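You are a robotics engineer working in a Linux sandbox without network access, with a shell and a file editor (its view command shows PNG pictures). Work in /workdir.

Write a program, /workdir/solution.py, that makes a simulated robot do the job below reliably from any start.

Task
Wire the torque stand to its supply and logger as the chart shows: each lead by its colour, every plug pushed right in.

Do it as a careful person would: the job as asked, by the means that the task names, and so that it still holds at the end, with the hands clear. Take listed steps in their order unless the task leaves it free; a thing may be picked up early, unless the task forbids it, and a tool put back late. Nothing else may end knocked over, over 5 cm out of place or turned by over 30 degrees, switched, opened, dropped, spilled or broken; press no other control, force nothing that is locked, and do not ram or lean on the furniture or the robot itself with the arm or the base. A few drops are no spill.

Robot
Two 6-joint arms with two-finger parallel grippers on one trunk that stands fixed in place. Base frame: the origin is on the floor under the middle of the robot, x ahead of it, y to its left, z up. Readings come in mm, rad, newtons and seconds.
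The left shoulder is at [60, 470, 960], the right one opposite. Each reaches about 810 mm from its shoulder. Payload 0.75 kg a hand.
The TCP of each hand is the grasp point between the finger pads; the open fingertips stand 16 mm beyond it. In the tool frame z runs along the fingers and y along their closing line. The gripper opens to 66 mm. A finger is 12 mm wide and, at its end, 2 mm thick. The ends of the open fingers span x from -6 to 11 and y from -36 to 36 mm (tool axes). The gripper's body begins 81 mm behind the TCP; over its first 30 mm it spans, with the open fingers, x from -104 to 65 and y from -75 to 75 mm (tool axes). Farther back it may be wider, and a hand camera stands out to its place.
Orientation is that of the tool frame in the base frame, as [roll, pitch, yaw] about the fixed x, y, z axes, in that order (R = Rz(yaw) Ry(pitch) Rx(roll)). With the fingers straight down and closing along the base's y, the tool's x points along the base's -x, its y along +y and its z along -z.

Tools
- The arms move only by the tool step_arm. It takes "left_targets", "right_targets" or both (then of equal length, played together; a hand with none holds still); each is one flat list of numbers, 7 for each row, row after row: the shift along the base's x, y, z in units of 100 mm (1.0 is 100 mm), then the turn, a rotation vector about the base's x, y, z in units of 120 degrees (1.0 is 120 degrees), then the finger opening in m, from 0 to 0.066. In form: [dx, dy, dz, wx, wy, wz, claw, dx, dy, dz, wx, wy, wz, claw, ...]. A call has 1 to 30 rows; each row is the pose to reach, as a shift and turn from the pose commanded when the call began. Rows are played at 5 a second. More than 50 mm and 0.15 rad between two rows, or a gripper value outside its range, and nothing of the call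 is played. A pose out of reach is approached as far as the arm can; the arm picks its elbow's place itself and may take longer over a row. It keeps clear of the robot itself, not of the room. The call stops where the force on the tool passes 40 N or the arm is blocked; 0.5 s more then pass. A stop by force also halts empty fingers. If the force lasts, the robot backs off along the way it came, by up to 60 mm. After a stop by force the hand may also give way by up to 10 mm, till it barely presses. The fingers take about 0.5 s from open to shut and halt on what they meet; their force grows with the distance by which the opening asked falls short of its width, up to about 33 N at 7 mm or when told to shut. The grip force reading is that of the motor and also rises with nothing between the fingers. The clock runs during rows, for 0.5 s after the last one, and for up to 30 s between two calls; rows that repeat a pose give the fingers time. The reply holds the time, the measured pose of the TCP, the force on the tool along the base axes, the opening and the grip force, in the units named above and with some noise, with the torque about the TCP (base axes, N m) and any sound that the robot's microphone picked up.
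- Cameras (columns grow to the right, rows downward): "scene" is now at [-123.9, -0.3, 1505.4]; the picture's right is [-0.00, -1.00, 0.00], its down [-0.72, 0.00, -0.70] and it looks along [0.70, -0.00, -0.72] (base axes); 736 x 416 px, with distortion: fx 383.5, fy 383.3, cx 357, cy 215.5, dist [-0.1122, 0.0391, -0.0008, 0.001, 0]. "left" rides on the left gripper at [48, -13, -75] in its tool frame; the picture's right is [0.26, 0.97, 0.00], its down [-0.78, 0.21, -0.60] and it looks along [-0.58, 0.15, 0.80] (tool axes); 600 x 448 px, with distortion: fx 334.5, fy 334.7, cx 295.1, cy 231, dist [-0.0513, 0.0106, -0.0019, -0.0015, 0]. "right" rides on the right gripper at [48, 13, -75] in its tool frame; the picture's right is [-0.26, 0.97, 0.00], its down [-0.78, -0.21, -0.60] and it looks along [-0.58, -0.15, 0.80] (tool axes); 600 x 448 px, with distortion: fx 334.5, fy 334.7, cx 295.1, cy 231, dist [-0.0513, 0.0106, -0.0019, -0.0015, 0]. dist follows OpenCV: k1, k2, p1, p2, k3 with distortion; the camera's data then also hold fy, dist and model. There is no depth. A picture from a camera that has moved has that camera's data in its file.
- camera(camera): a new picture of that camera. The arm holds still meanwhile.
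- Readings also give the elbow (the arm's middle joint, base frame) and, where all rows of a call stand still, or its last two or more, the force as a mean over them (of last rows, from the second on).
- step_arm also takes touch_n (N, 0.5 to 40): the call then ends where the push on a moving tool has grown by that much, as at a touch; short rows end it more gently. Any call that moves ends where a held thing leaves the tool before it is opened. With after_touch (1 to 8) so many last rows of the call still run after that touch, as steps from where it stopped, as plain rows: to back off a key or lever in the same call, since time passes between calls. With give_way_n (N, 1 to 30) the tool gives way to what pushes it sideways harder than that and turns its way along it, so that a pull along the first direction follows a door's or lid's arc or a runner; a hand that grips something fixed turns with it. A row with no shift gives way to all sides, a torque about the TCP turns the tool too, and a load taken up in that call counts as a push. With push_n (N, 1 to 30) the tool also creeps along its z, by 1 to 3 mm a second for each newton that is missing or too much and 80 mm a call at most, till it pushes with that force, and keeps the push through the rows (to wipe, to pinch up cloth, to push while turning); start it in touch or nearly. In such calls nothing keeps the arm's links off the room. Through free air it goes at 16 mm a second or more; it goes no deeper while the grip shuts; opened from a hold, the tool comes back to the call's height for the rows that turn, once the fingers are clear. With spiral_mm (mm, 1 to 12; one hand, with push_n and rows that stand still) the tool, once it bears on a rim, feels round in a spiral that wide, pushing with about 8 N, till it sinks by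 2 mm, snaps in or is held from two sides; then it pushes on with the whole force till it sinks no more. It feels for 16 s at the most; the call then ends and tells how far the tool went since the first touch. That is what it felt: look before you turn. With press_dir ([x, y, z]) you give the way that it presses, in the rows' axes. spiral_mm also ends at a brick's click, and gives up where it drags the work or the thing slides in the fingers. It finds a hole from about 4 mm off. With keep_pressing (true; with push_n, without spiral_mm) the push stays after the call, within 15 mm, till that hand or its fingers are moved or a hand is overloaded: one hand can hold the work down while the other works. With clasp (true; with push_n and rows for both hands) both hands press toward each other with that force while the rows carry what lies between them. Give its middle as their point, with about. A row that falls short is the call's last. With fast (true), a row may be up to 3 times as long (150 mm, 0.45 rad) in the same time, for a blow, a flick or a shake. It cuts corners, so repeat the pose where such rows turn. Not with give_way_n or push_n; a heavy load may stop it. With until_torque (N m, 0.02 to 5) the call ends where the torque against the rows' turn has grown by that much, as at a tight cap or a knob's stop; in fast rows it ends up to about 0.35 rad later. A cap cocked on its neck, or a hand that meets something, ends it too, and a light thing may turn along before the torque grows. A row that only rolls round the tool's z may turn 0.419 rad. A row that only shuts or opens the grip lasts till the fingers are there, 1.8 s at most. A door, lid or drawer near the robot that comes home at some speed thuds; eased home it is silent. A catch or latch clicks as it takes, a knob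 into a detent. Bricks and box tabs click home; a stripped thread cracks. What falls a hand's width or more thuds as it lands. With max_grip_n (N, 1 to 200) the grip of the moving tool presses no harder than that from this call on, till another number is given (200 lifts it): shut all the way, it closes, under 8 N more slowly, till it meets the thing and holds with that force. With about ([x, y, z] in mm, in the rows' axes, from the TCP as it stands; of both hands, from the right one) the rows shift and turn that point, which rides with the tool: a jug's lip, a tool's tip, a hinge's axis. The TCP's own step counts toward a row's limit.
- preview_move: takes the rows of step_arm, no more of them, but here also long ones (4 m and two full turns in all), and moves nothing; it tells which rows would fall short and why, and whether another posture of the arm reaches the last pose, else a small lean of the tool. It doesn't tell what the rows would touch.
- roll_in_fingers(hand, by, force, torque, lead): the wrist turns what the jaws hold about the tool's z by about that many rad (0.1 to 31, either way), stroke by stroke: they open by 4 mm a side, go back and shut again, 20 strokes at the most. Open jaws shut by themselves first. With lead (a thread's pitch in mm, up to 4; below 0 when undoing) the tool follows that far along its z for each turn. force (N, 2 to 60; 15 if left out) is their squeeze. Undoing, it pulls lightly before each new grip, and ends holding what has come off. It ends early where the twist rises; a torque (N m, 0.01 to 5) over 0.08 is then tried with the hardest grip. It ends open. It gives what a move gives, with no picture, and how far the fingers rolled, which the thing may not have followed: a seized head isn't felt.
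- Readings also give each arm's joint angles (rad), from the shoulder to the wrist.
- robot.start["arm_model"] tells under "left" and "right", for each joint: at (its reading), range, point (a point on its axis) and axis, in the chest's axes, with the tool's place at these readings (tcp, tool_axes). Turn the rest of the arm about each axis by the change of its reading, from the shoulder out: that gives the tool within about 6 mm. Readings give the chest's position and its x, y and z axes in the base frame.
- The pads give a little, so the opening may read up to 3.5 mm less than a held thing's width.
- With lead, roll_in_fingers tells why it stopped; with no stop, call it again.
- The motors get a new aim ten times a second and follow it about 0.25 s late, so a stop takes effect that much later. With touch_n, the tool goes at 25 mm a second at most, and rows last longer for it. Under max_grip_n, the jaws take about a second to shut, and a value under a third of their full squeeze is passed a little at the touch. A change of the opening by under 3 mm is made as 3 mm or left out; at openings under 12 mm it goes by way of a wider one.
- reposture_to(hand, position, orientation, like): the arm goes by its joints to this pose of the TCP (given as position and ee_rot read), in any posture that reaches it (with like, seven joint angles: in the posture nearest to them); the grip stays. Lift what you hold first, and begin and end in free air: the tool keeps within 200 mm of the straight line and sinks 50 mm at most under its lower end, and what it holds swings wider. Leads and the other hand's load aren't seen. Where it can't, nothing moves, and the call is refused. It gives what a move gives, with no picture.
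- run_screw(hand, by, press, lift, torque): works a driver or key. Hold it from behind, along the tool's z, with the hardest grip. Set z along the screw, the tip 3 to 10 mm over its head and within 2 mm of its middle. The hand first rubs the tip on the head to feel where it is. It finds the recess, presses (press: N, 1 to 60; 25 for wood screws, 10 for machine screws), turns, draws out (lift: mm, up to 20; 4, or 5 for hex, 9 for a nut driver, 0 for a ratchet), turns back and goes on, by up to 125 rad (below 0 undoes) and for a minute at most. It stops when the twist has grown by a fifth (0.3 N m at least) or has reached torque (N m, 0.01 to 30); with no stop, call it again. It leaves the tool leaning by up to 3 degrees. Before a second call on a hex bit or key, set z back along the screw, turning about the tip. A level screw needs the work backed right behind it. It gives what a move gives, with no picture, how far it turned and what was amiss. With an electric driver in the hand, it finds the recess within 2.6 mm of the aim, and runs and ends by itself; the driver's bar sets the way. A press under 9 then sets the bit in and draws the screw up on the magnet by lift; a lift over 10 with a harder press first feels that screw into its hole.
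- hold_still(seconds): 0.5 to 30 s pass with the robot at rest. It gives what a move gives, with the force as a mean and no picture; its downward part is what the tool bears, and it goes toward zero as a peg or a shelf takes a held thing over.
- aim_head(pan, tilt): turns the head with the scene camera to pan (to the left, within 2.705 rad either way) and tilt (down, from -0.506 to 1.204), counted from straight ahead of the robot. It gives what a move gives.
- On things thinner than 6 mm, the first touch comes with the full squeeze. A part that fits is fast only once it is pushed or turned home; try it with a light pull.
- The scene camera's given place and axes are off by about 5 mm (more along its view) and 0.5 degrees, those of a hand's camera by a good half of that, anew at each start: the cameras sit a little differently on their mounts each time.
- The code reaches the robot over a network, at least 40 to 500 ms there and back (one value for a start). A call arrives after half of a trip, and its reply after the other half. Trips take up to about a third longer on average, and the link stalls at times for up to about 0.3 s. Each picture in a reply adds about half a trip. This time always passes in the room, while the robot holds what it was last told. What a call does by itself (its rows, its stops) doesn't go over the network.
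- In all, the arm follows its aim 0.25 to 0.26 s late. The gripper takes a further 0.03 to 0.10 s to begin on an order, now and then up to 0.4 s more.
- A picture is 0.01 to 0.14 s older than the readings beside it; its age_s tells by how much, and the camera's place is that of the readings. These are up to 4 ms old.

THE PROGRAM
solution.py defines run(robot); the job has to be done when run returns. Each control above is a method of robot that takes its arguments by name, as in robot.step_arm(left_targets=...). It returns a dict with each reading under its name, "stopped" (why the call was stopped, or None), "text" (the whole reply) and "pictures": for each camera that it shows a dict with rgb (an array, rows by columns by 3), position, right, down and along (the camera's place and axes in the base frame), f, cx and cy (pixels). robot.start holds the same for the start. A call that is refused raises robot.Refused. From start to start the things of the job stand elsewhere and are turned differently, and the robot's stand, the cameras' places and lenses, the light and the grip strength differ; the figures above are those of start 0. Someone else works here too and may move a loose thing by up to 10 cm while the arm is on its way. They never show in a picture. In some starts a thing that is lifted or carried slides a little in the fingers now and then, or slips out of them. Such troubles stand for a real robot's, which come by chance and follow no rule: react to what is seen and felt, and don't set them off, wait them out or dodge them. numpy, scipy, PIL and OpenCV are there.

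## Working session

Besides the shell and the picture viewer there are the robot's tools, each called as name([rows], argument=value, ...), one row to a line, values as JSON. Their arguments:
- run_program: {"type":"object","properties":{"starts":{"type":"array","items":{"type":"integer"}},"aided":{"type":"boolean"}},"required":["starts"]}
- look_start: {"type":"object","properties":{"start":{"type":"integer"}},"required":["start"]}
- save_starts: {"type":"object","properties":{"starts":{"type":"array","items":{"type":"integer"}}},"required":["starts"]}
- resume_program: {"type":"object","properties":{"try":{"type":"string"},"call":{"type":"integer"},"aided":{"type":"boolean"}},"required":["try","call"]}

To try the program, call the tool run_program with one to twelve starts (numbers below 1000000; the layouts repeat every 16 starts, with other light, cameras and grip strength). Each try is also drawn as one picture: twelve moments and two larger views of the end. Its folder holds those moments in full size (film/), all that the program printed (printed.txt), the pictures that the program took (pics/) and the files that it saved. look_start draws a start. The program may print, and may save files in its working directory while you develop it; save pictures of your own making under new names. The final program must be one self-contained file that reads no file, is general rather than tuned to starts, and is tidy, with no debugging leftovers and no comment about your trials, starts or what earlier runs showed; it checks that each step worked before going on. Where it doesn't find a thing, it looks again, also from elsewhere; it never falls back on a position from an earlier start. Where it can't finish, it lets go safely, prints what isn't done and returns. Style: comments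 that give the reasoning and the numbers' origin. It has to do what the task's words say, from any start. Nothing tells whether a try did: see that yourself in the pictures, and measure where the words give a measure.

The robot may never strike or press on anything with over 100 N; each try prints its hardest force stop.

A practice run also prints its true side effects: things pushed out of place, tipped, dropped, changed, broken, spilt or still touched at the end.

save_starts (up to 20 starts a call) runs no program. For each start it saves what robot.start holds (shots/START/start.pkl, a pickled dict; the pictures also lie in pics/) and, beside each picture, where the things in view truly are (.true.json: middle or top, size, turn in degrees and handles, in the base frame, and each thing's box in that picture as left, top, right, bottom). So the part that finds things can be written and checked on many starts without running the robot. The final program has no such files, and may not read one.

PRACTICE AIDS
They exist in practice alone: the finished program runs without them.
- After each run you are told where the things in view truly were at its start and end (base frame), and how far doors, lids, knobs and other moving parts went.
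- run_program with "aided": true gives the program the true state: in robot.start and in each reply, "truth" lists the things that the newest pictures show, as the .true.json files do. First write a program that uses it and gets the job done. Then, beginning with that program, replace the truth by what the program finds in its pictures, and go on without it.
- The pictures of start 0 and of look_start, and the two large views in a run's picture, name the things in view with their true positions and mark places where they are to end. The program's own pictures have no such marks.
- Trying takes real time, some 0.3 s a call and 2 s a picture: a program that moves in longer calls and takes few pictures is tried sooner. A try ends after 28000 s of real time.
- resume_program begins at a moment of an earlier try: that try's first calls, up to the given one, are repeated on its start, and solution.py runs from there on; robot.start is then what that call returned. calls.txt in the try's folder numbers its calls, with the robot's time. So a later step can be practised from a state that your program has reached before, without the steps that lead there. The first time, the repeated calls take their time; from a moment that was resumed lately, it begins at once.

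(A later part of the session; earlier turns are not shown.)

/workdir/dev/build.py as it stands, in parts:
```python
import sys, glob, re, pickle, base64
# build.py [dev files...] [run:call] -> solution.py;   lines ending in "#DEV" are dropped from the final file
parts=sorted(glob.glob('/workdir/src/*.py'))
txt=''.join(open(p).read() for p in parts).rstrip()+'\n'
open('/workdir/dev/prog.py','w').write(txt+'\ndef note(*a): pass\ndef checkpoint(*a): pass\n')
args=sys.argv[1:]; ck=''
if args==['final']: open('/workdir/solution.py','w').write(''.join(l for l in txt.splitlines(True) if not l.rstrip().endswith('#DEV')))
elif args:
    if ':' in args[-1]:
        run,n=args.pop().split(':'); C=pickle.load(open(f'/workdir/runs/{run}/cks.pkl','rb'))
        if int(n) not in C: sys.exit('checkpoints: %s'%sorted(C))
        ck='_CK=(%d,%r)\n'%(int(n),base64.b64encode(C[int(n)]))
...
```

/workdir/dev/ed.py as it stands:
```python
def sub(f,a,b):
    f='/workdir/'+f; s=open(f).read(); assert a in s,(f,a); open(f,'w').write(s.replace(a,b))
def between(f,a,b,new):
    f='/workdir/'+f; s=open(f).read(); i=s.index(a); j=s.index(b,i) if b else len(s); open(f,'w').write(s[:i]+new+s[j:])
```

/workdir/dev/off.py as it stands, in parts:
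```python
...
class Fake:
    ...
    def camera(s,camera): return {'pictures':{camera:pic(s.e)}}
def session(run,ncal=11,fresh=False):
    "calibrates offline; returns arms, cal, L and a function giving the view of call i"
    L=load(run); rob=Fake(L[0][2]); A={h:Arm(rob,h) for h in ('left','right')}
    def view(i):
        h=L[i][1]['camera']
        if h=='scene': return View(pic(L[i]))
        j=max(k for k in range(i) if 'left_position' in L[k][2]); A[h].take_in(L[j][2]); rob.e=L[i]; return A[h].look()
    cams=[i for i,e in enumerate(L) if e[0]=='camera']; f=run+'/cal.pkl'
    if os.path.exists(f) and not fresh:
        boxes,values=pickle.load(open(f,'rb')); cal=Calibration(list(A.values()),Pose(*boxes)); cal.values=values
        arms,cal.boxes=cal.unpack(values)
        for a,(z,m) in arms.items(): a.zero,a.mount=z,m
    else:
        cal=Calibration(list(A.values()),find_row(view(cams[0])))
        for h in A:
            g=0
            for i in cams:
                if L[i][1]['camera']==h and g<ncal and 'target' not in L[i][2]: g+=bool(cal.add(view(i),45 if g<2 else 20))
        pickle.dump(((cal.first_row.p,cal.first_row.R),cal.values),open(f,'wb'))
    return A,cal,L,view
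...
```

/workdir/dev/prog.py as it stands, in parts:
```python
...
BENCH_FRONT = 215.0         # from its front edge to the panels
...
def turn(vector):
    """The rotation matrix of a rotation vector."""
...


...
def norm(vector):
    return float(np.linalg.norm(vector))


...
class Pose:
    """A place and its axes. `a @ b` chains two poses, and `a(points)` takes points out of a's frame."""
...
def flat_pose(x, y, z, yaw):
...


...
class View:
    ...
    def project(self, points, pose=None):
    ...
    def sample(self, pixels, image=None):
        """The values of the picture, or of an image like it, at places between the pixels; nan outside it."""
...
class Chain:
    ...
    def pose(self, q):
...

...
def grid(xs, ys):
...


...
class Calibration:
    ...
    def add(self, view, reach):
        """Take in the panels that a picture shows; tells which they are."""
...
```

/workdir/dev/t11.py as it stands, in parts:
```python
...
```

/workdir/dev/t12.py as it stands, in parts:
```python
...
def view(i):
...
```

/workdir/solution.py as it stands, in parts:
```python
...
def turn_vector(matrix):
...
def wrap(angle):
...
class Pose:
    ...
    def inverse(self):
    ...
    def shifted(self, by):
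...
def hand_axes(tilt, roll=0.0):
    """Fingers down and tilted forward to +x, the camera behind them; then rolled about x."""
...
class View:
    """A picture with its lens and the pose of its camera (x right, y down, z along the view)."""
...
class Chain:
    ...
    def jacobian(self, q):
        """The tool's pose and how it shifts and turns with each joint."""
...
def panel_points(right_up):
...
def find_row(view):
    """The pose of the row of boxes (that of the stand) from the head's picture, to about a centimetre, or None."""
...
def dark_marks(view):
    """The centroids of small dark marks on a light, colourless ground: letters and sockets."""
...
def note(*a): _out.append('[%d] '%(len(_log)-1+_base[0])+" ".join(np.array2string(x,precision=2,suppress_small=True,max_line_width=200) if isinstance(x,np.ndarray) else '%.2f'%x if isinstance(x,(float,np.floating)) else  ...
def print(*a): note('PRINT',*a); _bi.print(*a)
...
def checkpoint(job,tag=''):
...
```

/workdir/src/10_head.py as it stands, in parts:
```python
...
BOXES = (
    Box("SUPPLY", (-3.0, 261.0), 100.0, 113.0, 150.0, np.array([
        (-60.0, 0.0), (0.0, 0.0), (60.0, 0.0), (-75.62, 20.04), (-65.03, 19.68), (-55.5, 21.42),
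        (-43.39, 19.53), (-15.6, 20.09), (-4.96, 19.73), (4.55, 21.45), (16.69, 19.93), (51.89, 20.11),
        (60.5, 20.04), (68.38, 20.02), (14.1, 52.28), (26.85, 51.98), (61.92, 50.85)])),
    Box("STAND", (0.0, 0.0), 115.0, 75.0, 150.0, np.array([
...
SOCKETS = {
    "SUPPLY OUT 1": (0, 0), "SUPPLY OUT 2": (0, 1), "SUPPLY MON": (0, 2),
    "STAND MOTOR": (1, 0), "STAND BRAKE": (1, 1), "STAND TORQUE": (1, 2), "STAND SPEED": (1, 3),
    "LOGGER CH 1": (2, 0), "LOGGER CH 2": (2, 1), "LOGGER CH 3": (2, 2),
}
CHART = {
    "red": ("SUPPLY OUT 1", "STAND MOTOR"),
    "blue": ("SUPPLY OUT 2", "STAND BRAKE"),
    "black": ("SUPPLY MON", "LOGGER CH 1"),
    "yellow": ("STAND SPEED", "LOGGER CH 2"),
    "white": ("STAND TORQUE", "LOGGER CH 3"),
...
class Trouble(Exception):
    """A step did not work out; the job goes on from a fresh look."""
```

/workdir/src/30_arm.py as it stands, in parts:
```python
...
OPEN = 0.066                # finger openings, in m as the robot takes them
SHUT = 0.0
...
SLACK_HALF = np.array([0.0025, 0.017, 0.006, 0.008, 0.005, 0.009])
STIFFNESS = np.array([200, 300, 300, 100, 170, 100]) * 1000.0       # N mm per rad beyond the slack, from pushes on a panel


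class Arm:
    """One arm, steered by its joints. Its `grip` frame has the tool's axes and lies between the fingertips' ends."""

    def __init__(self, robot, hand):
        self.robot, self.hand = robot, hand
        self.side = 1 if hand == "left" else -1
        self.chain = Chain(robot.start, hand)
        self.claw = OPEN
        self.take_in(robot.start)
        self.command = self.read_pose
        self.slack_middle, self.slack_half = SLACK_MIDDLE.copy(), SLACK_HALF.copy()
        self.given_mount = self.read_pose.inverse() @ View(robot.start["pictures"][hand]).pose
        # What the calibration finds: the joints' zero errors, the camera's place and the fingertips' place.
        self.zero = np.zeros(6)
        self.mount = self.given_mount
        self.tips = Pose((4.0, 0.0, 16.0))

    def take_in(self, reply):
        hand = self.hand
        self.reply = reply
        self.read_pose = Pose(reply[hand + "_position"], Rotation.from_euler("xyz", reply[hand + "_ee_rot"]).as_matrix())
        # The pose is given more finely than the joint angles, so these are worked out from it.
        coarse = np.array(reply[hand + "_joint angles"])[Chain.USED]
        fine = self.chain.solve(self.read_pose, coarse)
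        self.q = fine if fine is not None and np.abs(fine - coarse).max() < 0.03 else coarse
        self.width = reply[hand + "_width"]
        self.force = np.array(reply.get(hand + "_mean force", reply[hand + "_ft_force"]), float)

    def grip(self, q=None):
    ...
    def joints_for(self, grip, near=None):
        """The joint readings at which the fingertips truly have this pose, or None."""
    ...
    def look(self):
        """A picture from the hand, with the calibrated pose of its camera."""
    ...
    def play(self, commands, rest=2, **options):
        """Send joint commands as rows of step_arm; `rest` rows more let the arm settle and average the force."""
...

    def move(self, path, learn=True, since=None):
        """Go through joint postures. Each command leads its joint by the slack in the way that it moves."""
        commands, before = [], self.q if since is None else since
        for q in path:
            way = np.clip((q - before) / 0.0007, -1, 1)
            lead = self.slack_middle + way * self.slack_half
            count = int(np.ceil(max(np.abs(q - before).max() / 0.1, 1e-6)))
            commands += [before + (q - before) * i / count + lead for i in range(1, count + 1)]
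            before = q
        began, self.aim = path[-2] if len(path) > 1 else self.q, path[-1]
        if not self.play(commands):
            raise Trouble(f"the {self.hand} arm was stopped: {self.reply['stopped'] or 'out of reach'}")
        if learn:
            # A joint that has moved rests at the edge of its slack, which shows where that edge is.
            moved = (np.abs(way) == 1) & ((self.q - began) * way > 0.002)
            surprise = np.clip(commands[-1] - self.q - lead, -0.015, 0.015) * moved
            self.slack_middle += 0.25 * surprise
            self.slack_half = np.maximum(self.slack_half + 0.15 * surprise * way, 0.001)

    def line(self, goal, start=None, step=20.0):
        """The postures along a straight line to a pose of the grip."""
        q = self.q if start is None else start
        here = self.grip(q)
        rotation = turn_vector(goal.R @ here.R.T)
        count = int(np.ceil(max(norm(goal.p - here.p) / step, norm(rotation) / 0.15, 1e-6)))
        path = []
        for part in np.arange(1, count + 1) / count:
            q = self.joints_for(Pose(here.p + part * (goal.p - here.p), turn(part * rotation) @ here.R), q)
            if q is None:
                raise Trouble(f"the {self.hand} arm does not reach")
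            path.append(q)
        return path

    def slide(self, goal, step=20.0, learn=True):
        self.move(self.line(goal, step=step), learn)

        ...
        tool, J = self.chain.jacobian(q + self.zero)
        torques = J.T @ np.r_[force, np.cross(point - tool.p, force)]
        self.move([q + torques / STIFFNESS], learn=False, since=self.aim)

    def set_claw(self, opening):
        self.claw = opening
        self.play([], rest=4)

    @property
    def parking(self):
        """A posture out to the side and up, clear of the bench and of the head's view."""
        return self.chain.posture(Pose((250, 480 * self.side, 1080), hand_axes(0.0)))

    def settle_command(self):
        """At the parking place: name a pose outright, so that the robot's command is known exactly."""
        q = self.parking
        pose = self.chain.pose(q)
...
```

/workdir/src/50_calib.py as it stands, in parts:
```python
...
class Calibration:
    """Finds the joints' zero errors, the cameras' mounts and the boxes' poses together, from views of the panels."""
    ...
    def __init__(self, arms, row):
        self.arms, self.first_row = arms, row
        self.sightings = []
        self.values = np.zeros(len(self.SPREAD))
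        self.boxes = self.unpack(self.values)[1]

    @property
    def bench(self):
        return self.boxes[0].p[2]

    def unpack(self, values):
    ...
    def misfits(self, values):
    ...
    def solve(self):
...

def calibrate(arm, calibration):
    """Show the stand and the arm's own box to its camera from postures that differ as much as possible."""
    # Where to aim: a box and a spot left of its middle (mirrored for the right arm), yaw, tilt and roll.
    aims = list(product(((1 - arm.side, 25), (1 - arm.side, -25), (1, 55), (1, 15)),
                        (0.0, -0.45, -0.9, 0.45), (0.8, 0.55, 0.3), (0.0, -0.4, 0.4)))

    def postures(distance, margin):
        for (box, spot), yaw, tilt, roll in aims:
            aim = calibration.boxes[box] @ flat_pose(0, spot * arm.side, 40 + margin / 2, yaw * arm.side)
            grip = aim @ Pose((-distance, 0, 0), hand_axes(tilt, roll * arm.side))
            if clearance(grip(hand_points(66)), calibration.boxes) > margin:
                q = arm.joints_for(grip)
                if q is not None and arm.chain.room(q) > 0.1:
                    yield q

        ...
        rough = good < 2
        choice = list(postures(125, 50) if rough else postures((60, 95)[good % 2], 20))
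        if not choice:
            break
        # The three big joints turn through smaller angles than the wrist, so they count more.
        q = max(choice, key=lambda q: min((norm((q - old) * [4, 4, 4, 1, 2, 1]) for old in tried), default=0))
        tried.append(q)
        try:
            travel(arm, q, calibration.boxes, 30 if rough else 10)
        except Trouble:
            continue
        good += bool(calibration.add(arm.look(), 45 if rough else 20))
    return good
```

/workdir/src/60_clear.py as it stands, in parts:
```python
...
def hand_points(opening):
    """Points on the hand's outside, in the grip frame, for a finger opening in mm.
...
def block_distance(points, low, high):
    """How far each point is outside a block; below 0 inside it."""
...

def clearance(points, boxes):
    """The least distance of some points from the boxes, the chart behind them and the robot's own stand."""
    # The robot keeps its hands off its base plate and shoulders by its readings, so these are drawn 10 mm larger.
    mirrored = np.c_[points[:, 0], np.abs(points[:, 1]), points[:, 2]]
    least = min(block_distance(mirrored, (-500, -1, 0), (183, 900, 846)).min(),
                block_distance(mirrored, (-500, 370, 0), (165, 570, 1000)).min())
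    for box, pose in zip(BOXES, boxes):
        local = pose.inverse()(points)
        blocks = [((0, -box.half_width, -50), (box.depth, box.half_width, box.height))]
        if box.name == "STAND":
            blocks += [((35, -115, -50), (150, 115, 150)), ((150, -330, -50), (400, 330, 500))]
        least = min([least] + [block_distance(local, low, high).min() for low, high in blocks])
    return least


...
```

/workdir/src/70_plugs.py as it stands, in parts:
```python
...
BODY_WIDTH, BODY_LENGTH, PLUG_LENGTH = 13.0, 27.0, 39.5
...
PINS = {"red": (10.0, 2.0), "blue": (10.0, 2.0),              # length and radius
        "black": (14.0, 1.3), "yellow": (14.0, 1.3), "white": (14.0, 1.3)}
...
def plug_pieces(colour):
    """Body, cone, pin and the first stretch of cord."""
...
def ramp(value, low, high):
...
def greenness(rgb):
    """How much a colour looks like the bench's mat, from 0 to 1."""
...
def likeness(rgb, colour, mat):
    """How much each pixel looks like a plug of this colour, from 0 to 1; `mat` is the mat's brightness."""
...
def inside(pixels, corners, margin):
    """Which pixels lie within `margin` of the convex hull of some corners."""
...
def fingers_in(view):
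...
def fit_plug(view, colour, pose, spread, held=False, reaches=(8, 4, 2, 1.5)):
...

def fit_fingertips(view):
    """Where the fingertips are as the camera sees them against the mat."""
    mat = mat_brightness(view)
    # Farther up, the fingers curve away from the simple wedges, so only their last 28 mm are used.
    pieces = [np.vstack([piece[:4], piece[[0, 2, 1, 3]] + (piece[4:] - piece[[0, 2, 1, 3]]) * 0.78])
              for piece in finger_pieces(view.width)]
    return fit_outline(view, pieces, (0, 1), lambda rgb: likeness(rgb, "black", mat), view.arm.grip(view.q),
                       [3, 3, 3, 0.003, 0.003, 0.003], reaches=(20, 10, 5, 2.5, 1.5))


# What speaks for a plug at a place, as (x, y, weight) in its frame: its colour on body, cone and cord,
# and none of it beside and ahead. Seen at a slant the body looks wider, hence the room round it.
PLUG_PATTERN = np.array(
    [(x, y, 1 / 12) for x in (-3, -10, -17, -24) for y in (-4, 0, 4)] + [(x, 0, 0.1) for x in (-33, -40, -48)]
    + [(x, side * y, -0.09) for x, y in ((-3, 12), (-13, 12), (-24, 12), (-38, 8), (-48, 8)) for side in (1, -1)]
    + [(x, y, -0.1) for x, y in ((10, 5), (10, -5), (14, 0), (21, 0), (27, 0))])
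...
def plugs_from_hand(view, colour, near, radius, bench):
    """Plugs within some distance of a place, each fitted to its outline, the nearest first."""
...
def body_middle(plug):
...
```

View /workdir/tmp/a.png

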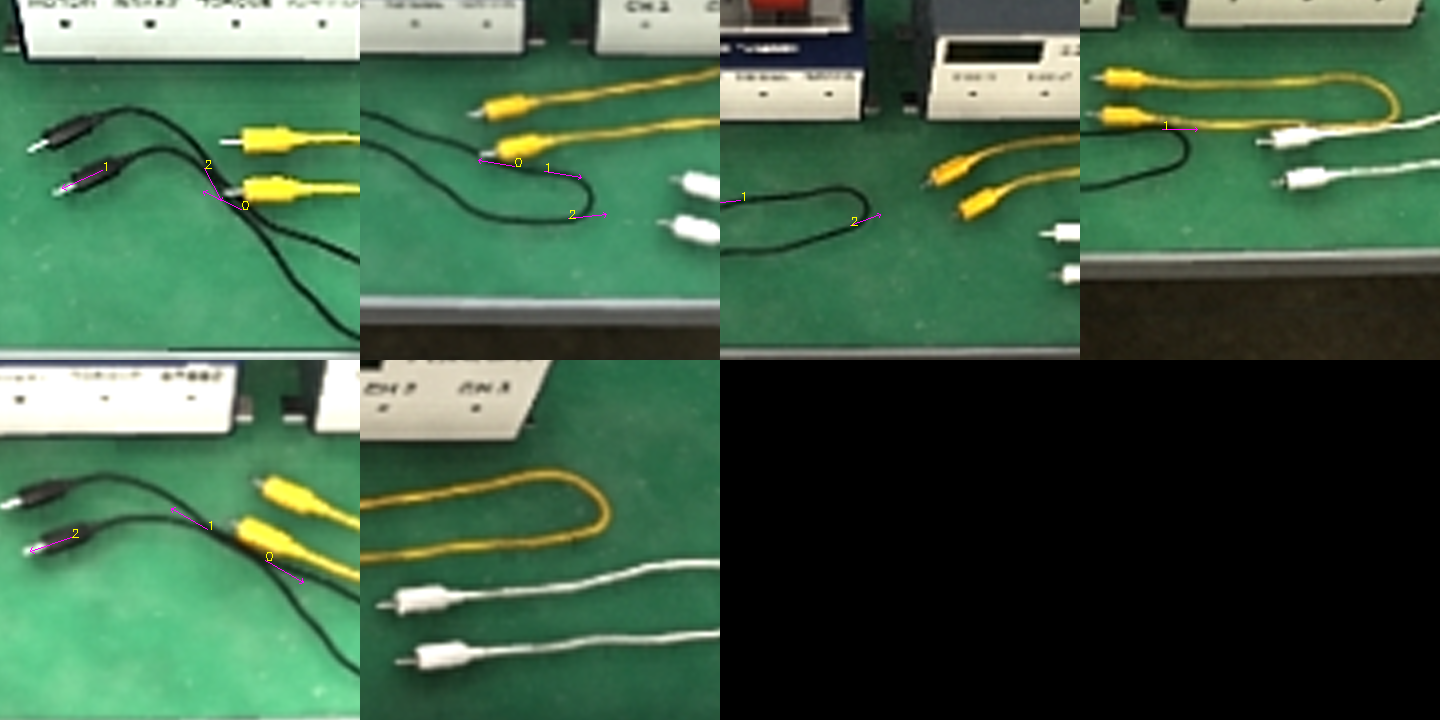

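```bash
cd /workdir/dev; cat > /tmp/e.py <<'EOF'
from ed import *
between('src/70_plugs.py','# How each colour differs from the mat','def plugs_from_hand','''# How each colour differs from the mat in the head's pictures, in units of the mat's green.
FAR_COLOURS = {"red": (1.6, -0.6, -0.35), "blue": (0.0, 0.05, 1.4), "yellow": (2.2, 1.35, -0.15), "white": (1.9, 1.45, 1.7)}

Sighting = namedtuple("Sighting", "pose score")


def far_likeness(view, colour):
    """The share of a colour in each pixel, and of a pin's glint. From the head both mix with the mat."""
    green = np.float32(greenness(view.rgb) > 0.9)
    cover = cv2.GaussianBlur(green, (0, 0), 7) + 1e-4
    mat = cv2.GaussianBlur(view.rgb * green[..., None], (0, 0), 7) / cover[..., None] + 1
    change = (view.rgb - mat) / mat[..., 1:2]
    if colour == "black":
        # A thin cord or a shadow is dark too, but keeps some of the mat's green.
        lost = 1 - (view.rgb[..., 1] - view.rgb[..., 0]) / np.maximum(mat[..., 1] - mat[..., 0], 1)
        share = ramp(lost, 0.35, 0.9) * ramp(-change[..., 1], 0.1, 0.3) * (1 - ramp(change[..., 0], 0.15, 0.35))
    else:
        wanted = np.array(FAR_COLOURS[colour])
        share = change @ wanted / (wanted @ wanted)
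        agreement = share * norm(wanted) / (np.linalg.norm(change, axis=2) + 1e-3)
        share = np.clip(share, 0, 1.1) * ramp(agreement, 0.8, 0.93)
    glint = ramp(np.minimum(change[..., 0], change[..., 2] + 0.1), 0.05, 0.5)
    return np.float32(np.where(cover > 0.15, share, np.nan)), np.float32(glint)


def search_plugs(view, chance, places, height, glint=None):
    """The likeliest plugs at some places on a level plane, best first. `chance` is the picture's likeness."""
    places = np.c_[places, np.full(len(places), height)]
    likely = view.sample(view.project(places), chance) > 0.45
    places = places[likely][::1 + likely.sum() // 2500]
    if not len(places):
        return []

    def seen(image, spots, yaw, unknown):
        spots = np.c_[np.add(spots, [BODY_LENGTH / 2, 0]), np.zeros(len(spots))] @ turn(Z * yaw).T
        return np.nan_to_num(view.sample(view.project(places[:, None] + spots), image), nan=unknown)

    yaws = np.radians(np.arange(-180, 180, 6))
    scores = np.array([seen(chance, PLUG_PATTERN[:, :2], yaw, 0.4) @ PLUG_PATTERN[:, 2] for yaw in yaws])
    if glint is not None:
        scores += [0.4 * np.maximum(seen(glint, [(8, 0), (11, 0), (9, 7), (9, -7)], yaw, 0) @ [0.5, 0.5, -0.5, -0.5], 0)
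                   for yaw in yaws]
    score, yaw, found = scores.max(0), yaws[scores.argmax(0)], []
    while len(found) < 5 and score.max() > 0.3:
        i = score.argmax()
        found.append(Sighting(flat_pose(*places[i], yaw[i]) @ Pose((BODY_LENGTH / 2, 0, 0)), float(score[i])))
        score[np.linalg.norm(places - places[i], axis=1) < 17] = 0
    return found


def plugs_from_head(view, colour, row):
    """Plugs on the strip of bench between its front edge and the panels; `row` is the stand's pose."""
    places = grid(np.arange(-BENCH_FRONT, -8, 2.0), np.arange(-640, 640, 2.0))
    places = row(np.c_[places, np.zeros(len(places))])[:, :2]
    chance, glint = far_likeness(view, colour)
    return search_plugs(view, chance, places, row.p[2] + BODY_WIDTH / 2, glint if colour == "black" else None)


''')
EOF
PYTHONPATH=$PYTHONPATH:. python3 /tmp/e.py; cd ..; python3 dev/build.py; python3 dev/t17.py; python3 dev/t11.py | cut -d' ' -f1,5- | sed 's/.*worst//'
```

```text
 [2. 6. 4.] red 1.01 0.93 0.67 | blu 0.96 0.95 0.64 | bla 1.33 1.24 0.71 | yel 1.23 1.09 0.79 | whi 1.15 1.06 0.76 0.3s
 [3. 4. 5.] red 1.15 1.06 0.75 | blu 1.14 0.94 0.80 | bla 1.34 1.34 0.72 | yel 1.37 1.28 0.89 | whi 1.11 1.01 0.71 0.3s
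 [4. 5. 6.] red 0.92 0.86 0.59 | blu 1.00 0.85 0.81 | bla 1.18 0.93 0.66 | yel 1.10 1.05 0.74 | whi 1.07 0.97 0.70 0.2s
 [4. 3. 5.] red 1.00 0.98 0.68 | blu 0.99 0.90 0.67 | bla 1.25 1.17 0.82 | yel 1.27 1.25 0.87 | whi 1.26 1.06 0.80 0.2s
 [3. 6. 6.] red 1.06 0.98 0.68 | blu 1.23 1.00 0.71 | bla 1.33 0.85 0.85 | yel 1.27 1.26 0.95 | whi 1.27 1.26 0.94 0.3s
 [3. 5. 8.] red 0.93 0.86 0.61 | blu 0.85 0.83 0.57 | bla 1.17 1.13 0.93 | yel 1.21 1.01 0.82 | whi 1.20 1.11 0.87 0.3s
 [2. 7. 2.] red 1.02 0.96 0.67 | blu 0.89 0.88 0.62 | bla 1.18 1.14 0.99 | yel 1.13 1.10 0.72 | whi 1.18 1.16 0.85 0.3s
 [5. 6. 4.] red 0.97 0.88 0.66 | blu 0.82 0.77 0.64 | bla 1.12 1.04 0.93 | yel 0.91 0.83 0.66 | whi 0.78 0.77 0.52 0.3s
 [6. 3. 6.] red 0.90 0.84 0.58 | blu 0.92 0.91 0.63 | bla 1.35 1.33 0.90 | yel 1.04 0.92 0.68 | whi 0.89 0.83 0.55 0.2s
 [3. 4. 5.] red 0.97 0.86 0.66 | blu 1.13 0.81 0.76 | bla 1.10 0.93 0.72 | yel 1.06 0.83 0.76 | whi 0.90 0.81 0.60 0.2s
 [2. 3. 6.] red 0.99 0.92 0.69 | blu 1.07 0.85 0.68 | bla 0.93 0.83 0.64 | yel 1.04 0.90 0.67 | whi 0.96 0.95 0.71 0.2s
 [2. 3. 3.] red 1.22 1.15 0.75 | blu 1.25 1.24 0.97 | bla 1.42 1.36 1.02 | yel 1.33 1.27 0.88 | whi 1.37 1.36 0.92 0.4s
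 [4. 5. 6.] red 0.95 0.90 0.69 | blu 0.84 0.65 0.61 | bla 1.29 1.14 0.66 | yel 1.10 1.08 0.74 | whi 1.17 0.98 0.83 0.2s
 [2. 5. 7.] red 0.94 0.82 0.64 | blu 0.89 0.80 0.62 | bla 1.14 1.10 0.84 | yel 1.01 0.91 0.67 | whi 1.03 0.98 0.75 0.2s
 [4. 4. 5.] red 1.18 1.07 0.74 | blu 1.08 0.98 0.71 | bla 1.40 1.37 1.06 | yel 1.11 1.08 0.79 | whi 1.24 1.09 0.78 0.3s
 [2. 4. 4.] red 0.98 0.95 0.66 | blu 0.76 0.62 0.55 | bla 1.14 1.09 0.56 | yel 1.21 1.04 0.79 | whi 1.34 1.23 0.86 0.2sTraceback (most recent call last):
  File "/workdir/dev/t17.py", line 15, in <module>
    sheet(ims[:8],4)
    ~~~~~^^^^^^^^^^^
  File "/workdir/dev/off.py", line 36, in sheet
    ims=list(ims); ims+=[ims[0]*0]*(-len(ims)%cols); cv2.imwrite(f,np.vstack([np.hstack(ims[i:i+cols]) for i in range(0,len(ims),cols)]))
                         ~~~^^^
IndexError: list index out of range
```

```bash
cd /workdir/dev; cat > /tmp/e.py <<'EOF'
from ed import *
# --- arm
between('src/30_arm.py','STIFFNESS =','\n\nclass Arm','STIFFNESS = np.array([200, 260, 380, 100, 170, 100]) * 1000.0       # N mm per rad beyond that, from pushes on a panel\n')
between('src/30_arm.py','    def move(self','    def line(self','''    def move(self, path, learn=1.0, **options):
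        """Go through joint postures. Each command leads its joint by the slack in the way that it moves."""
        commands, before = [], self.q
        for q in path:
            way = np.clip((q - before) / 0.0007, -1, 1)
            lead = self.slack_middle + way * self.slack_half
            count = int(np.ceil(max(np.abs(q - before).max() / 0.1, 1e-6)))
            commands += [before + (q - before) * i / count + lead for i in range(1, count + 1)]
            before = q
        began = path[-2] if len(path) > 1 else self.q
        if not self.play(commands, **options):
            raise Trouble(f"the {self.hand} arm was stopped: {self.reply['stopped'] or 'out of reach'}")
        # A joint that has moved freely rests at the edge of its slack, which shows where that edge is.
        moved = (np.abs(way) == 1) & ((self.q - began) * way > 0.002)
        surprise = np.clip(commands[-1] - self.q - lead, -0.015, 0.015) * moved * learn
        self.slack_middle += 0.25 * surprise
        self.slack_half = np.maximum(self.slack_half + 0.15 * surprise * way, 0.001)

''')
between('src/30_arm.py','    def slide(self','    @property','''    def slide(self, goal, step=20.0, learn=1.0):
        self.move(self.line(goal, step=step), learn)

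    def feel(self, goal):
        """Slide slowly, and stop at a touch; tells how far short of the goal the hand is then."""
        try:
            self.move(self.line(goal, step=3.0), 0.0, touch_n=14)
        except Trouble:
            pass
        return norm(self.grip().p - goal.p)

    def press(self, goal, point, force):
        """Hold the grip at a pose while a point that rides with it pushes on something with a force.

        The joints are springs of unlike strength, so a command that simply lies beyond the thing also
        pushes it down. Each joint is therefore wound up by just the torque that this force needs, and by
        the slack in the way that it will move when the thing yields.
        """
        q = self.line(goal)[-1]
        tool, J = self.chain.jacobian(q + self.zero)
        torques = J.T @ np.r_[force, np.cross(point - tool.p, force)]
        way = np.clip(np.linalg.solve(J, np.r_[force / norm(force), 0, 0, 0]) / 0.0003, -1, 1)
        return self.play([q + torques / STIFFNESS + self.slack_middle + way * self.slack_half])

    def relax(self):
        """Put each command in the middle of its slack: the hand then stays put when it lets go."""
        self.play([self.q + self.slack_middle])

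    def set_claw(self, opening):
        self.claw = opening
        self.play([], rest=4)

''')
sub('src/30_arm.py','''        self.claw = OPEN
''','''        self.claw = OPEN
        self.load = None            # the pose of a held plug in the grip frame
        self.sounds = ""
''')
sub('src/30_arm.py','''        self.width = reply[hand + "_width"]
''','''        self.width = reply[hand + "_width"]
        self.sounds += reply.get("heard", "")
''')
# --- room
between('src/60_clear.py','def clearance(',None,'''class Room:
    """Where the boxes stand and which sockets are filled: all that the hands have to keep clear of."""

    def __init__(self, boxes):
        self.boxes = boxes
        self.filled = {}            # socket: colour

    @property
    def row(self):
        return self.boxes[1]

    @property
    def bench(self):
        return self.row.p[2]

    def socket(self, name):
        box, mark = SOCKETS[name]
        return self.boxes[box] @ Pose(panel_points(BOXES[box].marks[mark])[0])

    def clearance(self, points, but=None):
        """The least distance of some points from the robot's stand, the boxes, the chart and the plugs that are in."""
        # The robot keeps its hands off its base plate and shoulders by its readings, so these are drawn 10 mm larger.
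        mirrored = np.c_[points[:, 0], np.abs(points[:, 1]), points[:, 2]]
        blocks = [(mirrored, (-500, -1, 0), (183, 900, 846)), (mirrored, (-500, 370, 0), (165, 570, 1000))]
        for box, pose in zip(BOXES, self.boxes):
            local = pose.inverse()(points)
            blocks.append((local, (0, -box.half_width, -50), (box.depth, box.half_width, box.height)))
            if box.name == "STAND":
                blocks += [(local, (35, -115, -50), (150, 115, 150)), (local, (150, -330, -50), (400, 330, 500))]
        blocks += [(self.socket(name).inverse()(points), (-48, -7, -14), (0, 7, 7)) for name in self.filled if name != but]
        return min(block_distance(*block).min() for block in blocks)


def way_is_clear(arm, postures, room, margin, floor):
    """Whether the hand and its plug keep `margin` from everything and `floor` over the bench between the postures."""
    points = hand_points(max(arm.width, arm.claw * 1000))
    if arm.load is not None:
        points = np.vstack([points, arm.load([(14, 0, 0), (-40, 0, 0)])])
    for a, b in zip(postures, postures[1:]):
        for part in np.linspace(0, 1, int(np.abs(b - a).max() / 0.06) + 3)[1:-1]:
            hand = arm.grip(a + part * (b - a))(points)
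            if room.clearance(hand) < margin or hand[:, 2].min() < room.bench + floor:
                return False
    return True


def travel(arm, goal, room, margin=10.0, floor=60.0):
    """Go to a posture by the joints: directly if that is clear, else by places farther back and higher.

    The usual floor keeps the fingers over the cords that hang from the sockets.
    """

    def withdrawn(q, back, up):
        return arm.joints_for(arm.grip(q).shifted(up * Z - back * room.row.R[:, 0]), q) if back or up else q

    for back, up in ((0, 0), (0, 30), (25, 30), (0, 70), (45, 60), (0, 120), (30, 120), (70, 110), (0, 180), (30, 180)):
        between = [withdrawn(q, back, up) for q in (arm.q, goal)]
        if all(q is not None for q in between) and way_is_clear(arm, between, room, margin, floor):
            return arm.move(between + [goal] if back or up else [goal])
    raise Trouble(f"no clear way for the {arm.hand} arm")


def park(arm, room):
    travel(arm, arm.parking, room)
    arm.settle_command()
''')
# --- calibration
s=open('/workdir/src/50_calib.py').read()
s=s.replace('''        self.boxes = self.unpack(self.values)[1]

    @property
    def bench(self):
        return self.boxes[0].p[2]
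''','''        self.room = Room(self.unpack(self.values)[1])
''').replace('self.boxes','self.room.boxes').replace('''

def calibrate(''','''
def calibrate(''').replace('clearance(grip(hand_points(66)), calibration.boxes)','room.clearance(grip(hand_points(66)))').replace('calibration.boxes[box]','room.boxes[box]').replace('travel(arm, q, calibration.boxes, 30 if rough else 10)','travel(arm, q, room, 30 if rough else 10, 25)').replace('''    # Where to aim:''','''    room = calibration.room
    # Where to aim:''')
open('/workdir/src/50_calib.py','w').write(s)
sub('src/70_plugs.py','''        score[np.linalg.norm(places - places[i], axis=1) < 17] = 0
''','''        score[block_distance(found[-1].pose.inverse()(places), (-40, 0, 0), (5, 0, 0)) < 12] = 0
''')
between('src/70_plugs.py','def fit_fingertips','# What speaks for a plug','')
EOF
PYTHONPATH=$PYTHONPATH:. python3 /tmp/e.py; cd ..; git init -q . 2>/dev/null; mv src/60_clear.py src/45_clear.py
cat > src/80_plan.py <<'EOF'


# ---------------------------------------------------------------- choosing grasps

GRIP_AT = 13.0              # the fingers take the body this far behind its front face
GRASP_OPENING = 0.027       # 7 mm to spare on each side, and 10 mm from the other plug of a pair
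HOVER = 65.0                # the first look at a plug is from this far back along the fingers
STAND_OFF = 45.0            # with its pin this far from the panel, a held plug shows against the mat


class Grasp(namedtuple("Grasp", "tilt roll backward")):
    """How the hand leans as it takes a lying plug. Unless backward, the pin points away from the camera."""

    def on(self, plug, opening=BODY_WIDTH):
        """The grip's pose, with the lowest corner of the fingertips 1.5 mm over the bench."""
        tilt, roll = self.tilt, self.roll
        corner = 5 * abs(np.sin(tilt)) * np.cos(roll) + (opening / 2 + 1.6) * abs(np.sin(roll))
        depth = (BODY_WIDTH / 2 - 1.5 - corner) / (np.cos(tilt) * np.cos(roll))
        axes = turn(Z * np.pi * self.backward) @ hand_axes(tilt, roll)
        return plug @ Pose((-GRIP_AT, 0, 0), axes) @ Pose((0, 0, depth))

    @property
    def load(self):
        """The plug's pose in the grip frame. The octagon rolls until it lies flat between the fingers."""
        return Grasp(self.tilt, 0.0, self.backward).on(Pose()).inverse()

    @property
    def cost(self):
        return 4 * self.roll ** 2 + abs(self.roll) + abs(self.tilt - 0.38) + 0.2 * self.backward


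# To plug in, the hand has to lean back from the panel by 0.28 at least. To shift a plug, any lean will do.
ROLLS = (0.0, 0.15, -0.15, 0.3, -0.3)
PLUGGING_GRASPS = sorted((Grasp(tilt, roll, False) for tilt in (0.3, 0.38, 0.48) for roll in ROLLS),
                         key=lambda grasp: grasp.cost)
SHIFTING_GRASPS = sorted((Grasp(*lean) for lean in product((0.38, 0.18, 0.0, -0.2, 0.58), ROLLS + (0.45, -0.45), (False, True))),
                         key=lambda grasp: grasp.cost)


def lying(pose, bench):
    """A seen plug as if it lay level, on the bench or on something thin."""
    middle = body_middle(pose)
    height = np.clip(middle[2], bench + BODY_WIDTH / 2 - 1, bench + 20)
    return flat_pose(*middle[:2], height, pose.yaw) @ Pose((BODY_LENGTH / 2, 0, 0))


def ease(arm, grips, room, opening, but=None):
    """How far the arm stays from its joints' limits through these poses; None where it can't take them."""
    points, q, least = hand_points(opening), None, np.inf
    if any(room.clearance(grip(points), but) < 3 for grip in grips):
        return None
    for grip in grips:
        q = arm.joints_for(grip, q)
        if q is None:
            return None
        least = min(least, arm.chain.room(q))
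    return least


def can_take(arm, grip, room):
    grips = [grip @ Pose((0, 0, -back)) for back in (0, HOVER / 2, HOVER)]
    return (ease(arm, grips, room, GRASP_OPENING * 1000) or 0) > 0.04


def best_grasp(arm, plug, grasps, room):
    return next((grasp for grasp in grasps if can_take(arm, grasp.on(plug), room)), None)


def pin_at(socket, depth, colour, roll):
    """The pose of a plug whose pin is this deep in a socket."""
    return socket @ Pose((depth - PINS[colour][0], 0, 0), turn(X * roll))


def roll_to_plug(arm, load, colour, name, room):
    """The turn about the pin with which the arm most easily puts a held plug into a socket, or None."""
    scores = {}
    for roll in (0.0, 0.2, -0.2, 0.4, -0.4):
        grips = [pin_at(room.socket(name), depth, colour, roll) @ load.inverse()
                 for depth in (PINS[colour][0], -STAND_OFF / 2, -STAND_OFF)]
        spare = ease(arm, grips, room, BODY_WIDTH, but=name)
        if spare is not None and spare > 0.04:
            scores[roll] = min(spare, 0.25) - 0.2 * abs(roll)
    return max(scores, key=scores.get, default=None)


def clutter(view, points, hidden=()):
    """The share of some places (the last but one axis) that don't look like bare mat; `hidden` pieces are passed over."""
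    busy = np.float32(1 - greenness(cv2.GaussianBlur(view.rgb, (0, 0), 0.8)))
    for piece in hidden:
        hull = np.int32(cv2.convexHull(np.float32(view.project(piece))))
        cv2.fillConvexPoly(busy, hull, 0.0)
        cv2.polylines(busy, [hull], True, 0.0, 7)
    return np.nan_to_num(view.sample(view.project(points), busy), nan=0.3).mean(-1)
EOF
cat > src/85_hand.py <<'EOF'


# ---------------------------------------------------------------- handling one plug

HELD_WIDTH = 11.8           # what the opening reads on a plug's body, the pads giving a little


def holds(arm):
    return arm.claw == SHUT and abs(arm.width - HELD_WIDTH) < 1.5


def landing(view, arm, colour, plug, grasp, room):
    """How far along a plug from the grip the fingers can come down without meeting a cord."""
    own = [plug(piece) for piece in plug_pieces(colour)] + fingers_in(view)
    spots = np.array(list(product((-6, -3, 0, 3, 6), (-17, -14, -11, -8, 8, 11, 14, 17), (-4, 4)))) - [GRIP_AT, 0, 0]
    offsets = np.array([0, 6, -6, 12, -12, 18, -18, 24, -24, 30, -30])
    cost = clutter(view, plug(spots + offsets[:, None, None] * X), own) + 0.001 * np.abs(offsets)
    note('landing', cost)  #DEV
    return next((offset for offset in offsets[np.argsort(cost)]
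                 if can_take(arm, grasp.on(plug @ Pose(offset * X)), room)), 0)


def sight_load(arm, colour):
    """Look how the plug sits in the fingers. Gives the picture."""
    if not holds(arm):
        raise Trouble(f"the {colour} plug is not between the fingers")
    view = arm.look()
    grip, fits = arm.grip(view.q), []
    # The fingers fix all but a slide between them and a turn about their closing line.
    for slide, pitch in product((0, -4, 4), (0, 0.2, -0.2)):
        guess = grip @ arm.load @ Pose((slide - GRIP_AT, 0, 0), turn(Y * pitch)) @ Pose((GRIP_AT, 0, 0))
        fits.append(fit_plug(view, colour, guess, [2.5, 1.5, 1.2, 0.03, 0.12, 0.02], held=True))
        if fits[0].share > 0.6:
            break
    fit = max(fits, key=lambda fit: fit.share + 0.1 * (fit is fits[0]))
    d = arm.load.inverse() @ grip.inverse() @ fit.pose; note('load', d.p, np.degrees(turn_vector(d.R)), fit.share, len(fits), arm.width)  #DEV
    if fit.share > 0.3:
        arm.load = grip.inverse() @ fit.pose
    return view


def pick(arm, colour, plug, grasps, room):
    """Take up the plug that lies about there, with the best of these grasps."""
    arm.claw = GRASP_OPENING
    for _ in range(3):
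        grasp = best_grasp(arm, plug, grasps, room)
        if grasp is None:
            raise Trouble(f"the {arm.hand} hand can't get at the {colour} plug")
        hover = grasp.on(plug) @ Pose((0, 0, -HOVER))
        travel(arm, arm.joints_for(hover), room, 3, 40 if norm(hover.p - arm.grip().p) < 50 else 60)
        view = arm.look()
        found = plugs_from_hand(view, colour, body_middle(plug), 30, room.bench)
        if not found:
            raise Mistaken(f"no {colour} plug where one was seen")
        plug, before = lying(found[0].pose, room.bench), plug
        note('hover', plug.p - before.p, np.degrees(wrap(plug.yaw - before.yaw)), found[0].share, grasp)  #DEV
        if norm(plug.p - before.p) < 15 and abs(wrap(plug.yaw - before.yaw)) < 0.25 and can_take(arm, grasp.on(plug), room):
            break
    else:
        raise Trouble(f"the {colour} plug doesn't keep its place")

    offset = landing(view, arm, colour, plug, grasp, room)
    arm.slide(grasp.on(plug @ Pose(offset * X)) @ Pose((0, 0, -22)))
    fit = fit_plug(arm.look(), colour, plug, [2, 2, 1.5, 0.2, 0.06, 0.05])
    note('near', fit.pose.p - plug.p, fit.share, 'z', body_middle(fit.pose)[2] - room.bench, 'offset', offset)  #DEV
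    if fit.share < 0.25:
        raise Trouble(f"the {colour} plug has moved")
    plug = lying(fit.pose, room.bench)

    # Down beside the plug, and from a landing elsewhere along it, which shoves a crossing cord aside.
    for spot in [plug @ Pose(offset * X), plug][:1 + bool(offset)]:
        short = arm.feel(grasp.on(spot, GRASP_OPENING * 1000))
        note('down', grasp.on(spot, GRASP_OPENING * 1000).inverse()(arm.grip().p), arm.force)  #DEV
        if short > 5:
            raise Trouble(f"something is in the way beside the {colour} plug")
    # A rolled hand can go deeper once its lower finger has come in.
    arm.set_claw(0.017)
    if abs(grasp.roll) > 0.2:
        arm.feel(grasp.on(plug, 17))
    arm.set_claw(SHUT)
    taken = plug.inverse() @ arm.grip()
    arm.load = Pose(taken.p * [1, 0, 1], grasp.load.R.T).inverse()
    note('shut', arm.width, taken.p)  #DEV
    if not holds(arm):
        raise Trouble(f"the fingers missed the {colour} plug or caught a cord with it")
    arm.slide(arm.grip() @ Pose((0, 0, -45)), learn=0.0)
    sight_load(arm, colour)


def let_go(arm):
    """Open, and draw the fingers back along themselves."""
    arm.relax()
    arm.set_claw(GRASP_OPENING)
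    arm.load = None
    arm.slide(arm.grip() @ Pose((0, 0, -35)), learn=0.0)


def put_down(arm, grip, room):
    travel(arm, arm.joints_for(grip @ Pose((0, 0, -HOVER))), room, 3)
    arm.slide(grip @ Pose((0, 0, -22)))
    arm.feel(grip)
    let_go(arm)


def panel_shift(view, name, room, hidden=()):
    """How far the marks round a socket lie from where the calibration has them, or None if none shows."""
    box = SOCKETS[name][0]
    local = room.boxes[box].inverse()
    known = panel_points(BOXES[box].marks)
    known = known[np.abs(known[:, 1] - local(room.socket(name).p)[1]) < 45]
    # A mark that the plug covers in part has a false middle.
    for piece in hidden:
        known = known[~inside(view.project(room.boxes[box](known)), view.project(piece), 12)]
    marks = dark_marks(view)
    if not len(marks) or not len(known):
        return None
    eye, rays = local(view.pose.p), view.rays(marks) @ local.R.T
    seen = eye - rays * (eye[0] / np.maximum(rays[:, :1], 1e-3))
    distance, index = cKDTree(seen).query(known)
    shifts = (seen[index] - known)[distance < 3]
    note('marks', *shifts[:, 1:])  #DEV
    return room.boxes[box].R @ np.median(shifts, 0) if len(shifts) else None


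def insert(arm, colour, name, roll, room):
    """Carry the held plug to a socket and push it home."""
    socket, pin = room.socket(name), PINS[colour][0]
    ahead = socket.R[:, 0]

    def grip_at(depth):
        return pin_at(socket, depth, colour, roll) @ arm.load.inverse()

    def tip():
        return socket.inverse()((arm.grip() @ arm.load)(pin * X))

    def push_home():
        """Push harder step by step, and no more than the socket needs. Tells whether the plug went home."""
        arm.sounds, sideways = "", np.zeros(3)
        for force in (6, 10, 14, 18, 22, 25, 28, 30, 32, 34):
            went_on = arm.press(grip_at(tip()[0]), socket.p, force * ahead + sideways)
            depth = tip()[0]
            note('press', force, tip(), arm.force, arm.width)  #DEV
            if "snap" in arm.sounds:
                return True
            # A pin slides freely for its first 3 mm. Short of that it is on the panel, where more force only tips it.
            if not went_on or not holds(arm) or norm(tip()[1:]) > 3.5 or (force >= 10 and depth < 2.0):
                return False
            sideways += 0.3 * (arm.force - arm.force @ ahead * ahead)
        return False

    travel(arm, arm.joints_for(grip_at(-STAND_OFF)), room, 3)
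    sight_load(arm, colour)
    # A miss is most likely high or low, since the camera judges distance least well.
    for aside in ((0, 0), (0, 0), (0, 1.2), (0, -1.2), (1.2, 0), (-1.2, 0)):
        for depth in (-22, -11):
            arm.slide(grip_at(depth))
            view = sight_load(arm, colour)
            plug = arm.grip(view.q) @ arm.load
            shift = panel_shift(view, name, room, [plug(piece) for piece in plug_pieces(colour)[:3]])
            if shift is not None:
                socket = room.socket(name).shifted(shift + socket.R @ np.r_[0, aside])
        for depth in (-6, -3.5, -1.5, 1.5):
            arm.slide(grip_at(depth), learn=1.5 * (depth < -2))
            note('step', depth, tip(), arm.force)  #DEV
        if push_home():
            room.filled[name] = colour
            return let_go(arm)
        note('MISS'); arm.look()  #DEV
        arm.relax()
        arm.slide(arm.grip().shifted(-35 * ahead), learn=0.0)
        sight_load(arm, colour)
    raise Trouble(f"the {colour} plug doesn't go into {name}")
EOF
cat > src/90_job.py <<'EOF'


# ---------------------------------------------------------------- the job

CORD_REACH = {colour: 520.0 if colour == "black" else 380.0 for colour in CHART}     # the cords' lengths less 60 mm


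class Job:
    def __init__(self, robot):
        self.robot = robot
        self.arms = [Arm(robot, hand) for hand in ("left", "right")]
        self.room = None
        self.head_error = Pose()
        self.mistakes = []                      # (colour, place) where the head saw a plug and the hand none
        self.setbacks = dict.fromkeys(CHART, 0)
        self.last_colour = None

    def head_view(self, pan=0.0, tilt=0.85):
        self.robot.aim_head(pan=pan, tilt=tilt)
        view = View(self.robot.camera(camera="scene")["pictures"]["scene"])
        view.pose = view.pose @ self.head_error
        return view

    def prepare(self):
        """Find the boxes, and calibrate the arms and then the head on them."""
        for arm in self.arms:
            arm.move([arm.parking], learn=0.0)
            arm.settle_command()
        for pan, tilt in ((0.0, 0.85), (0.0, 0.7), (0.3, 0.85), (-0.3, 0.85)):
            view = self.head_view(pan, tilt)
            row = find_row(view)
            if row is not None:
                break
        else:
            raise Trouble("the boxes were not found")
        calibration = Calibration(self.arms, row)
        self.room = calibration.room
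        for arm in self.arms:
            good = calibrate(arm, calibration)
            park(arm, self.room)
            note(arm.hand, 'views', good, max(m.std() for m in calibration.misfits(calibration.values)))  #DEV
            if good < 5:
                raise Trouble(f"the {arm.hand} camera did not make out the panels")
        self.head_error = view.pose.inverse() @ self.room.row @ row.inverse() @ view.pose

    def open_sockets(self, colour):
        return [name for name in CHART[colour] if name not in self.room.filled]

    def loose_plugs(self, view, colour):
        """As many plugs of a colour as are still out, the likeliest of those that the head sees."""
        def trust(seen):
            middle = body_middle(seen.pose)
            return seen.score - 0.3 * sum(norm(middle - place) < 15 for which, place in self.mistakes if which == colour)

        found = sorted(plugs_from_head(view, colour, self.room.row), key=trust, reverse=True)
        return [seen.pose for seen in found[:len(self.open_sockets(colour))] if trust(seen) > 0.3]

    def plugging_grasps(self, arm, colour, name):
        fitting = {grasp.tilt: roll_to_plug(arm, grasp.load, colour, name, self.room) is not None
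                   for grasp in PLUGGING_GRASPS if not grasp.roll}
        return [grasp for grasp in PLUGGING_GRASPS if fitting[grasp.tilt]]

    def ways(self, colour, plug):
        """The ways to get on with a plug, as (cost, arm, grasps, socket); without a socket it is only shifted."""
        for arm in self.arms:
            for name in self.open_sockets(colour):
                grasps = self.plugging_grasps(arm, colour, name)
                grasp = best_grasp(arm, plug, grasps, self.room)
                if grasp:
                    socket = self.room.socket(name).p
                    yield grasp.cost + (norm(socket - plug.p) + norm(socket - arm.chain.points[1])) / 1000, arm, grasps, name
            grasp = best_grasp(arm, plug, SHIFTING_GRASPS, self.room)
            if grasp:
                yield grasp.cost + 3, arm, SHIFTING_GRASPS, None

    def resting_place(self, arm, colour, view):
        """The grip's pose for laying the held plug on bare mat, where it can be taken for one of its sockets."""
        room, here = self.room, arm.grip() @ arm.load
        anchors = [room.socket(name).p for name in CHART[colour] if name in room.filled]
        takers = [(other, self.plugging_grasps(other, colour, name)[:2], room.socket(name).p)
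                  for other in self.arms for name in self.open_sockets(colour)]
        takers = [taker for taker in takers if taker[1]]
        spots = [room.row @ flat_pose(x, y, BODY_WIDTH / 2, yaw) @ Pose((GRIP_AT, 0, 0))
                 for x in (-75, -100, -125) for y in range(-350, 351, 25) for yaw in np.arange(-5, 7) * np.pi / 6]
        around = np.c_[grid(np.arange(-36, 10, 4), np.arange(-20, 21, 4)), np.full(132, -4)]
        busy = clutter(view, np.array([spot(around) for spot in spots]))
        costs = [8 * share + norm(spot.p - here.p) / 400 + abs(wrap(spot.yaw - here.yaw)) / 4
                 + min(norm(spot.p - socket) for _, _, socket in takers) / 600 for spot, share in zip(spots, busy)]
        for i in np.argsort(costs):
            if all(norm(spots[i].p - anchor) < CORD_REACH[colour] for anchor in anchors):
                grip = spots[i].shifted(Z) @ arm.load.inverse()
                # The cord may turn the plug a little once it is let go.
                if can_take(arm, grip, room) and any(
                        all(best_grasp(other, spots[i] @ flat_pose(0, 0, 0, more), grasps, room) for more in (-0.2, 0.2))
                        for other, grasps, _ in takers):
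                    note('rest at', room.row.inverse()(spots[i].p), np.degrees(spots[i].yaw), busy[i])  #DEV
                    return grip
        raise Trouble(f"no place to lay the {colour} plug")

    def urgency(self, colour, plug, loose):
        """The lower, the sooner. Cords that are in hang in front of the panels, so the plugs there go first."""
        local = self.room.row.inverse()
        span = sorted(local(self.room.socket(name).p)[1] for name in CHART[colour])
        others = [local(body_middle(other)) for which in loose if which != colour for other in loose[which]]
        covered = sum(ramp(x, -170, -60) for x, y, _ in others if span[0] - 20 < y < span[1] + 20)
        return -local(body_middle(plug))[0] / 60 + 0.4 * covered + 0.7 * self.setbacks[colour]

    def one_plug(self):
        """Look over the bench and get on with one plug. Tells whether there was one to get on with."""
        for pan, tilt in ((0.0, 0.85), (0.25, 1.0), (-0.25, 1.0)):
            view = self.head_view(pan, tilt)
            loose = {colour: self.loose_plugs(view, colour) for colour in CHART
                     if self.open_sockets(colour) and self.setbacks[colour] < 8}
            note('loose', *[f"{c}{np.round(self.room.row.inverse()(body_middle(p))[:2])}{np.degrees(p.yaw):.0f}" for c in loose for p in loose[c]])  #DEV
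            queue = sorted(((self.urgency(colour, plug, loose), colour, plug) for colour in loose for plug in loose[colour]),
                           key=lambda entry: entry[0])
            for _, colour, plug in queue:
                way = min(self.ways(colour, plug), key=lambda way: way[0], default=None)
                if way:
                    self.handle(colour, plug, *way[1:], view)
                    return True
        return False

    def handle(self, colour, plug, arm, grasps, name, view):
        note('==', colour, arm.hand, name, self.room.row.inverse()(body_middle(plug)), np.degrees(plug.yaw))  #DEV
        try:
            pick(arm, colour, plug, grasps, self.room)
            roll = name and roll_to_plug(arm, arm.load, colour, name, self.room)
            checkpoint(self, 'held')  #DEV
            if roll is None:
                self.setbacks[colour] += 0.3
                put_down(arm, self.resting_place(arm, colour, view), self.room)
            else:
                insert(arm, colour, name, roll, self.room)
                arm.look()  #DEV
        except Trouble as trouble:
            print(f"{trouble}; looking again")
            self.setbacks[colour] += 1
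            if isinstance(trouble, Mistaken):
                self.mistakes.append((colour, body_middle(plug)))
            self.free(arm)
        park(arm, self.room)

    def free(self, arm):
        """After trouble: lower what the hand still holds to the bench, and open."""
        if arm.load is not None and holds(arm):
            above = (arm.grip() @ arm.load)(-GRIP_AT * X)[2] - self.room.bench - BODY_WIDTH / 2
            arm.feel(arm.grip().shifted(-Z * above))
        let_go(arm)

    def work(self):
        while len(self.room.filled) < len(SOCKETS):
            checkpoint(self, 'loop')  #DEV
            if not self.one_plug():
                break


def run(robot):
    job = Job(robot)
    try:
        job.prepare()
        job.work()
    except Trouble as trouble:
        print(trouble)
    missing = [name for name in SOCKETS if job.room is None or name not in job.room.filled]
    print("not wired: " + ", ".join(missing) if missing else "all five leads are wired")
EOF
cat >> src/10_head.py <<'EOF'


class Mistaken(Trouble):
    """What looked like a plug from afar is none, or is no longer there."""
EOF
python3 dev/build.py dev; python3 -m pyflakes solution.py 2>/dev/null | head; sed -i 's/cal\.boxes=/cal.room.boxes=/; s/arms,cal.boxes=/arms,cal.room.boxes=/' dev/off.py; grep -n boxes dev/off.py
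```

```text
17:        boxes,values=pickle.load(open(f,'rb')); cal=Calibration(list(A.values()),Pose(*boxes)); cal.values=values
18:        arms,cal.room.boxes=cal.unpack(values)
```

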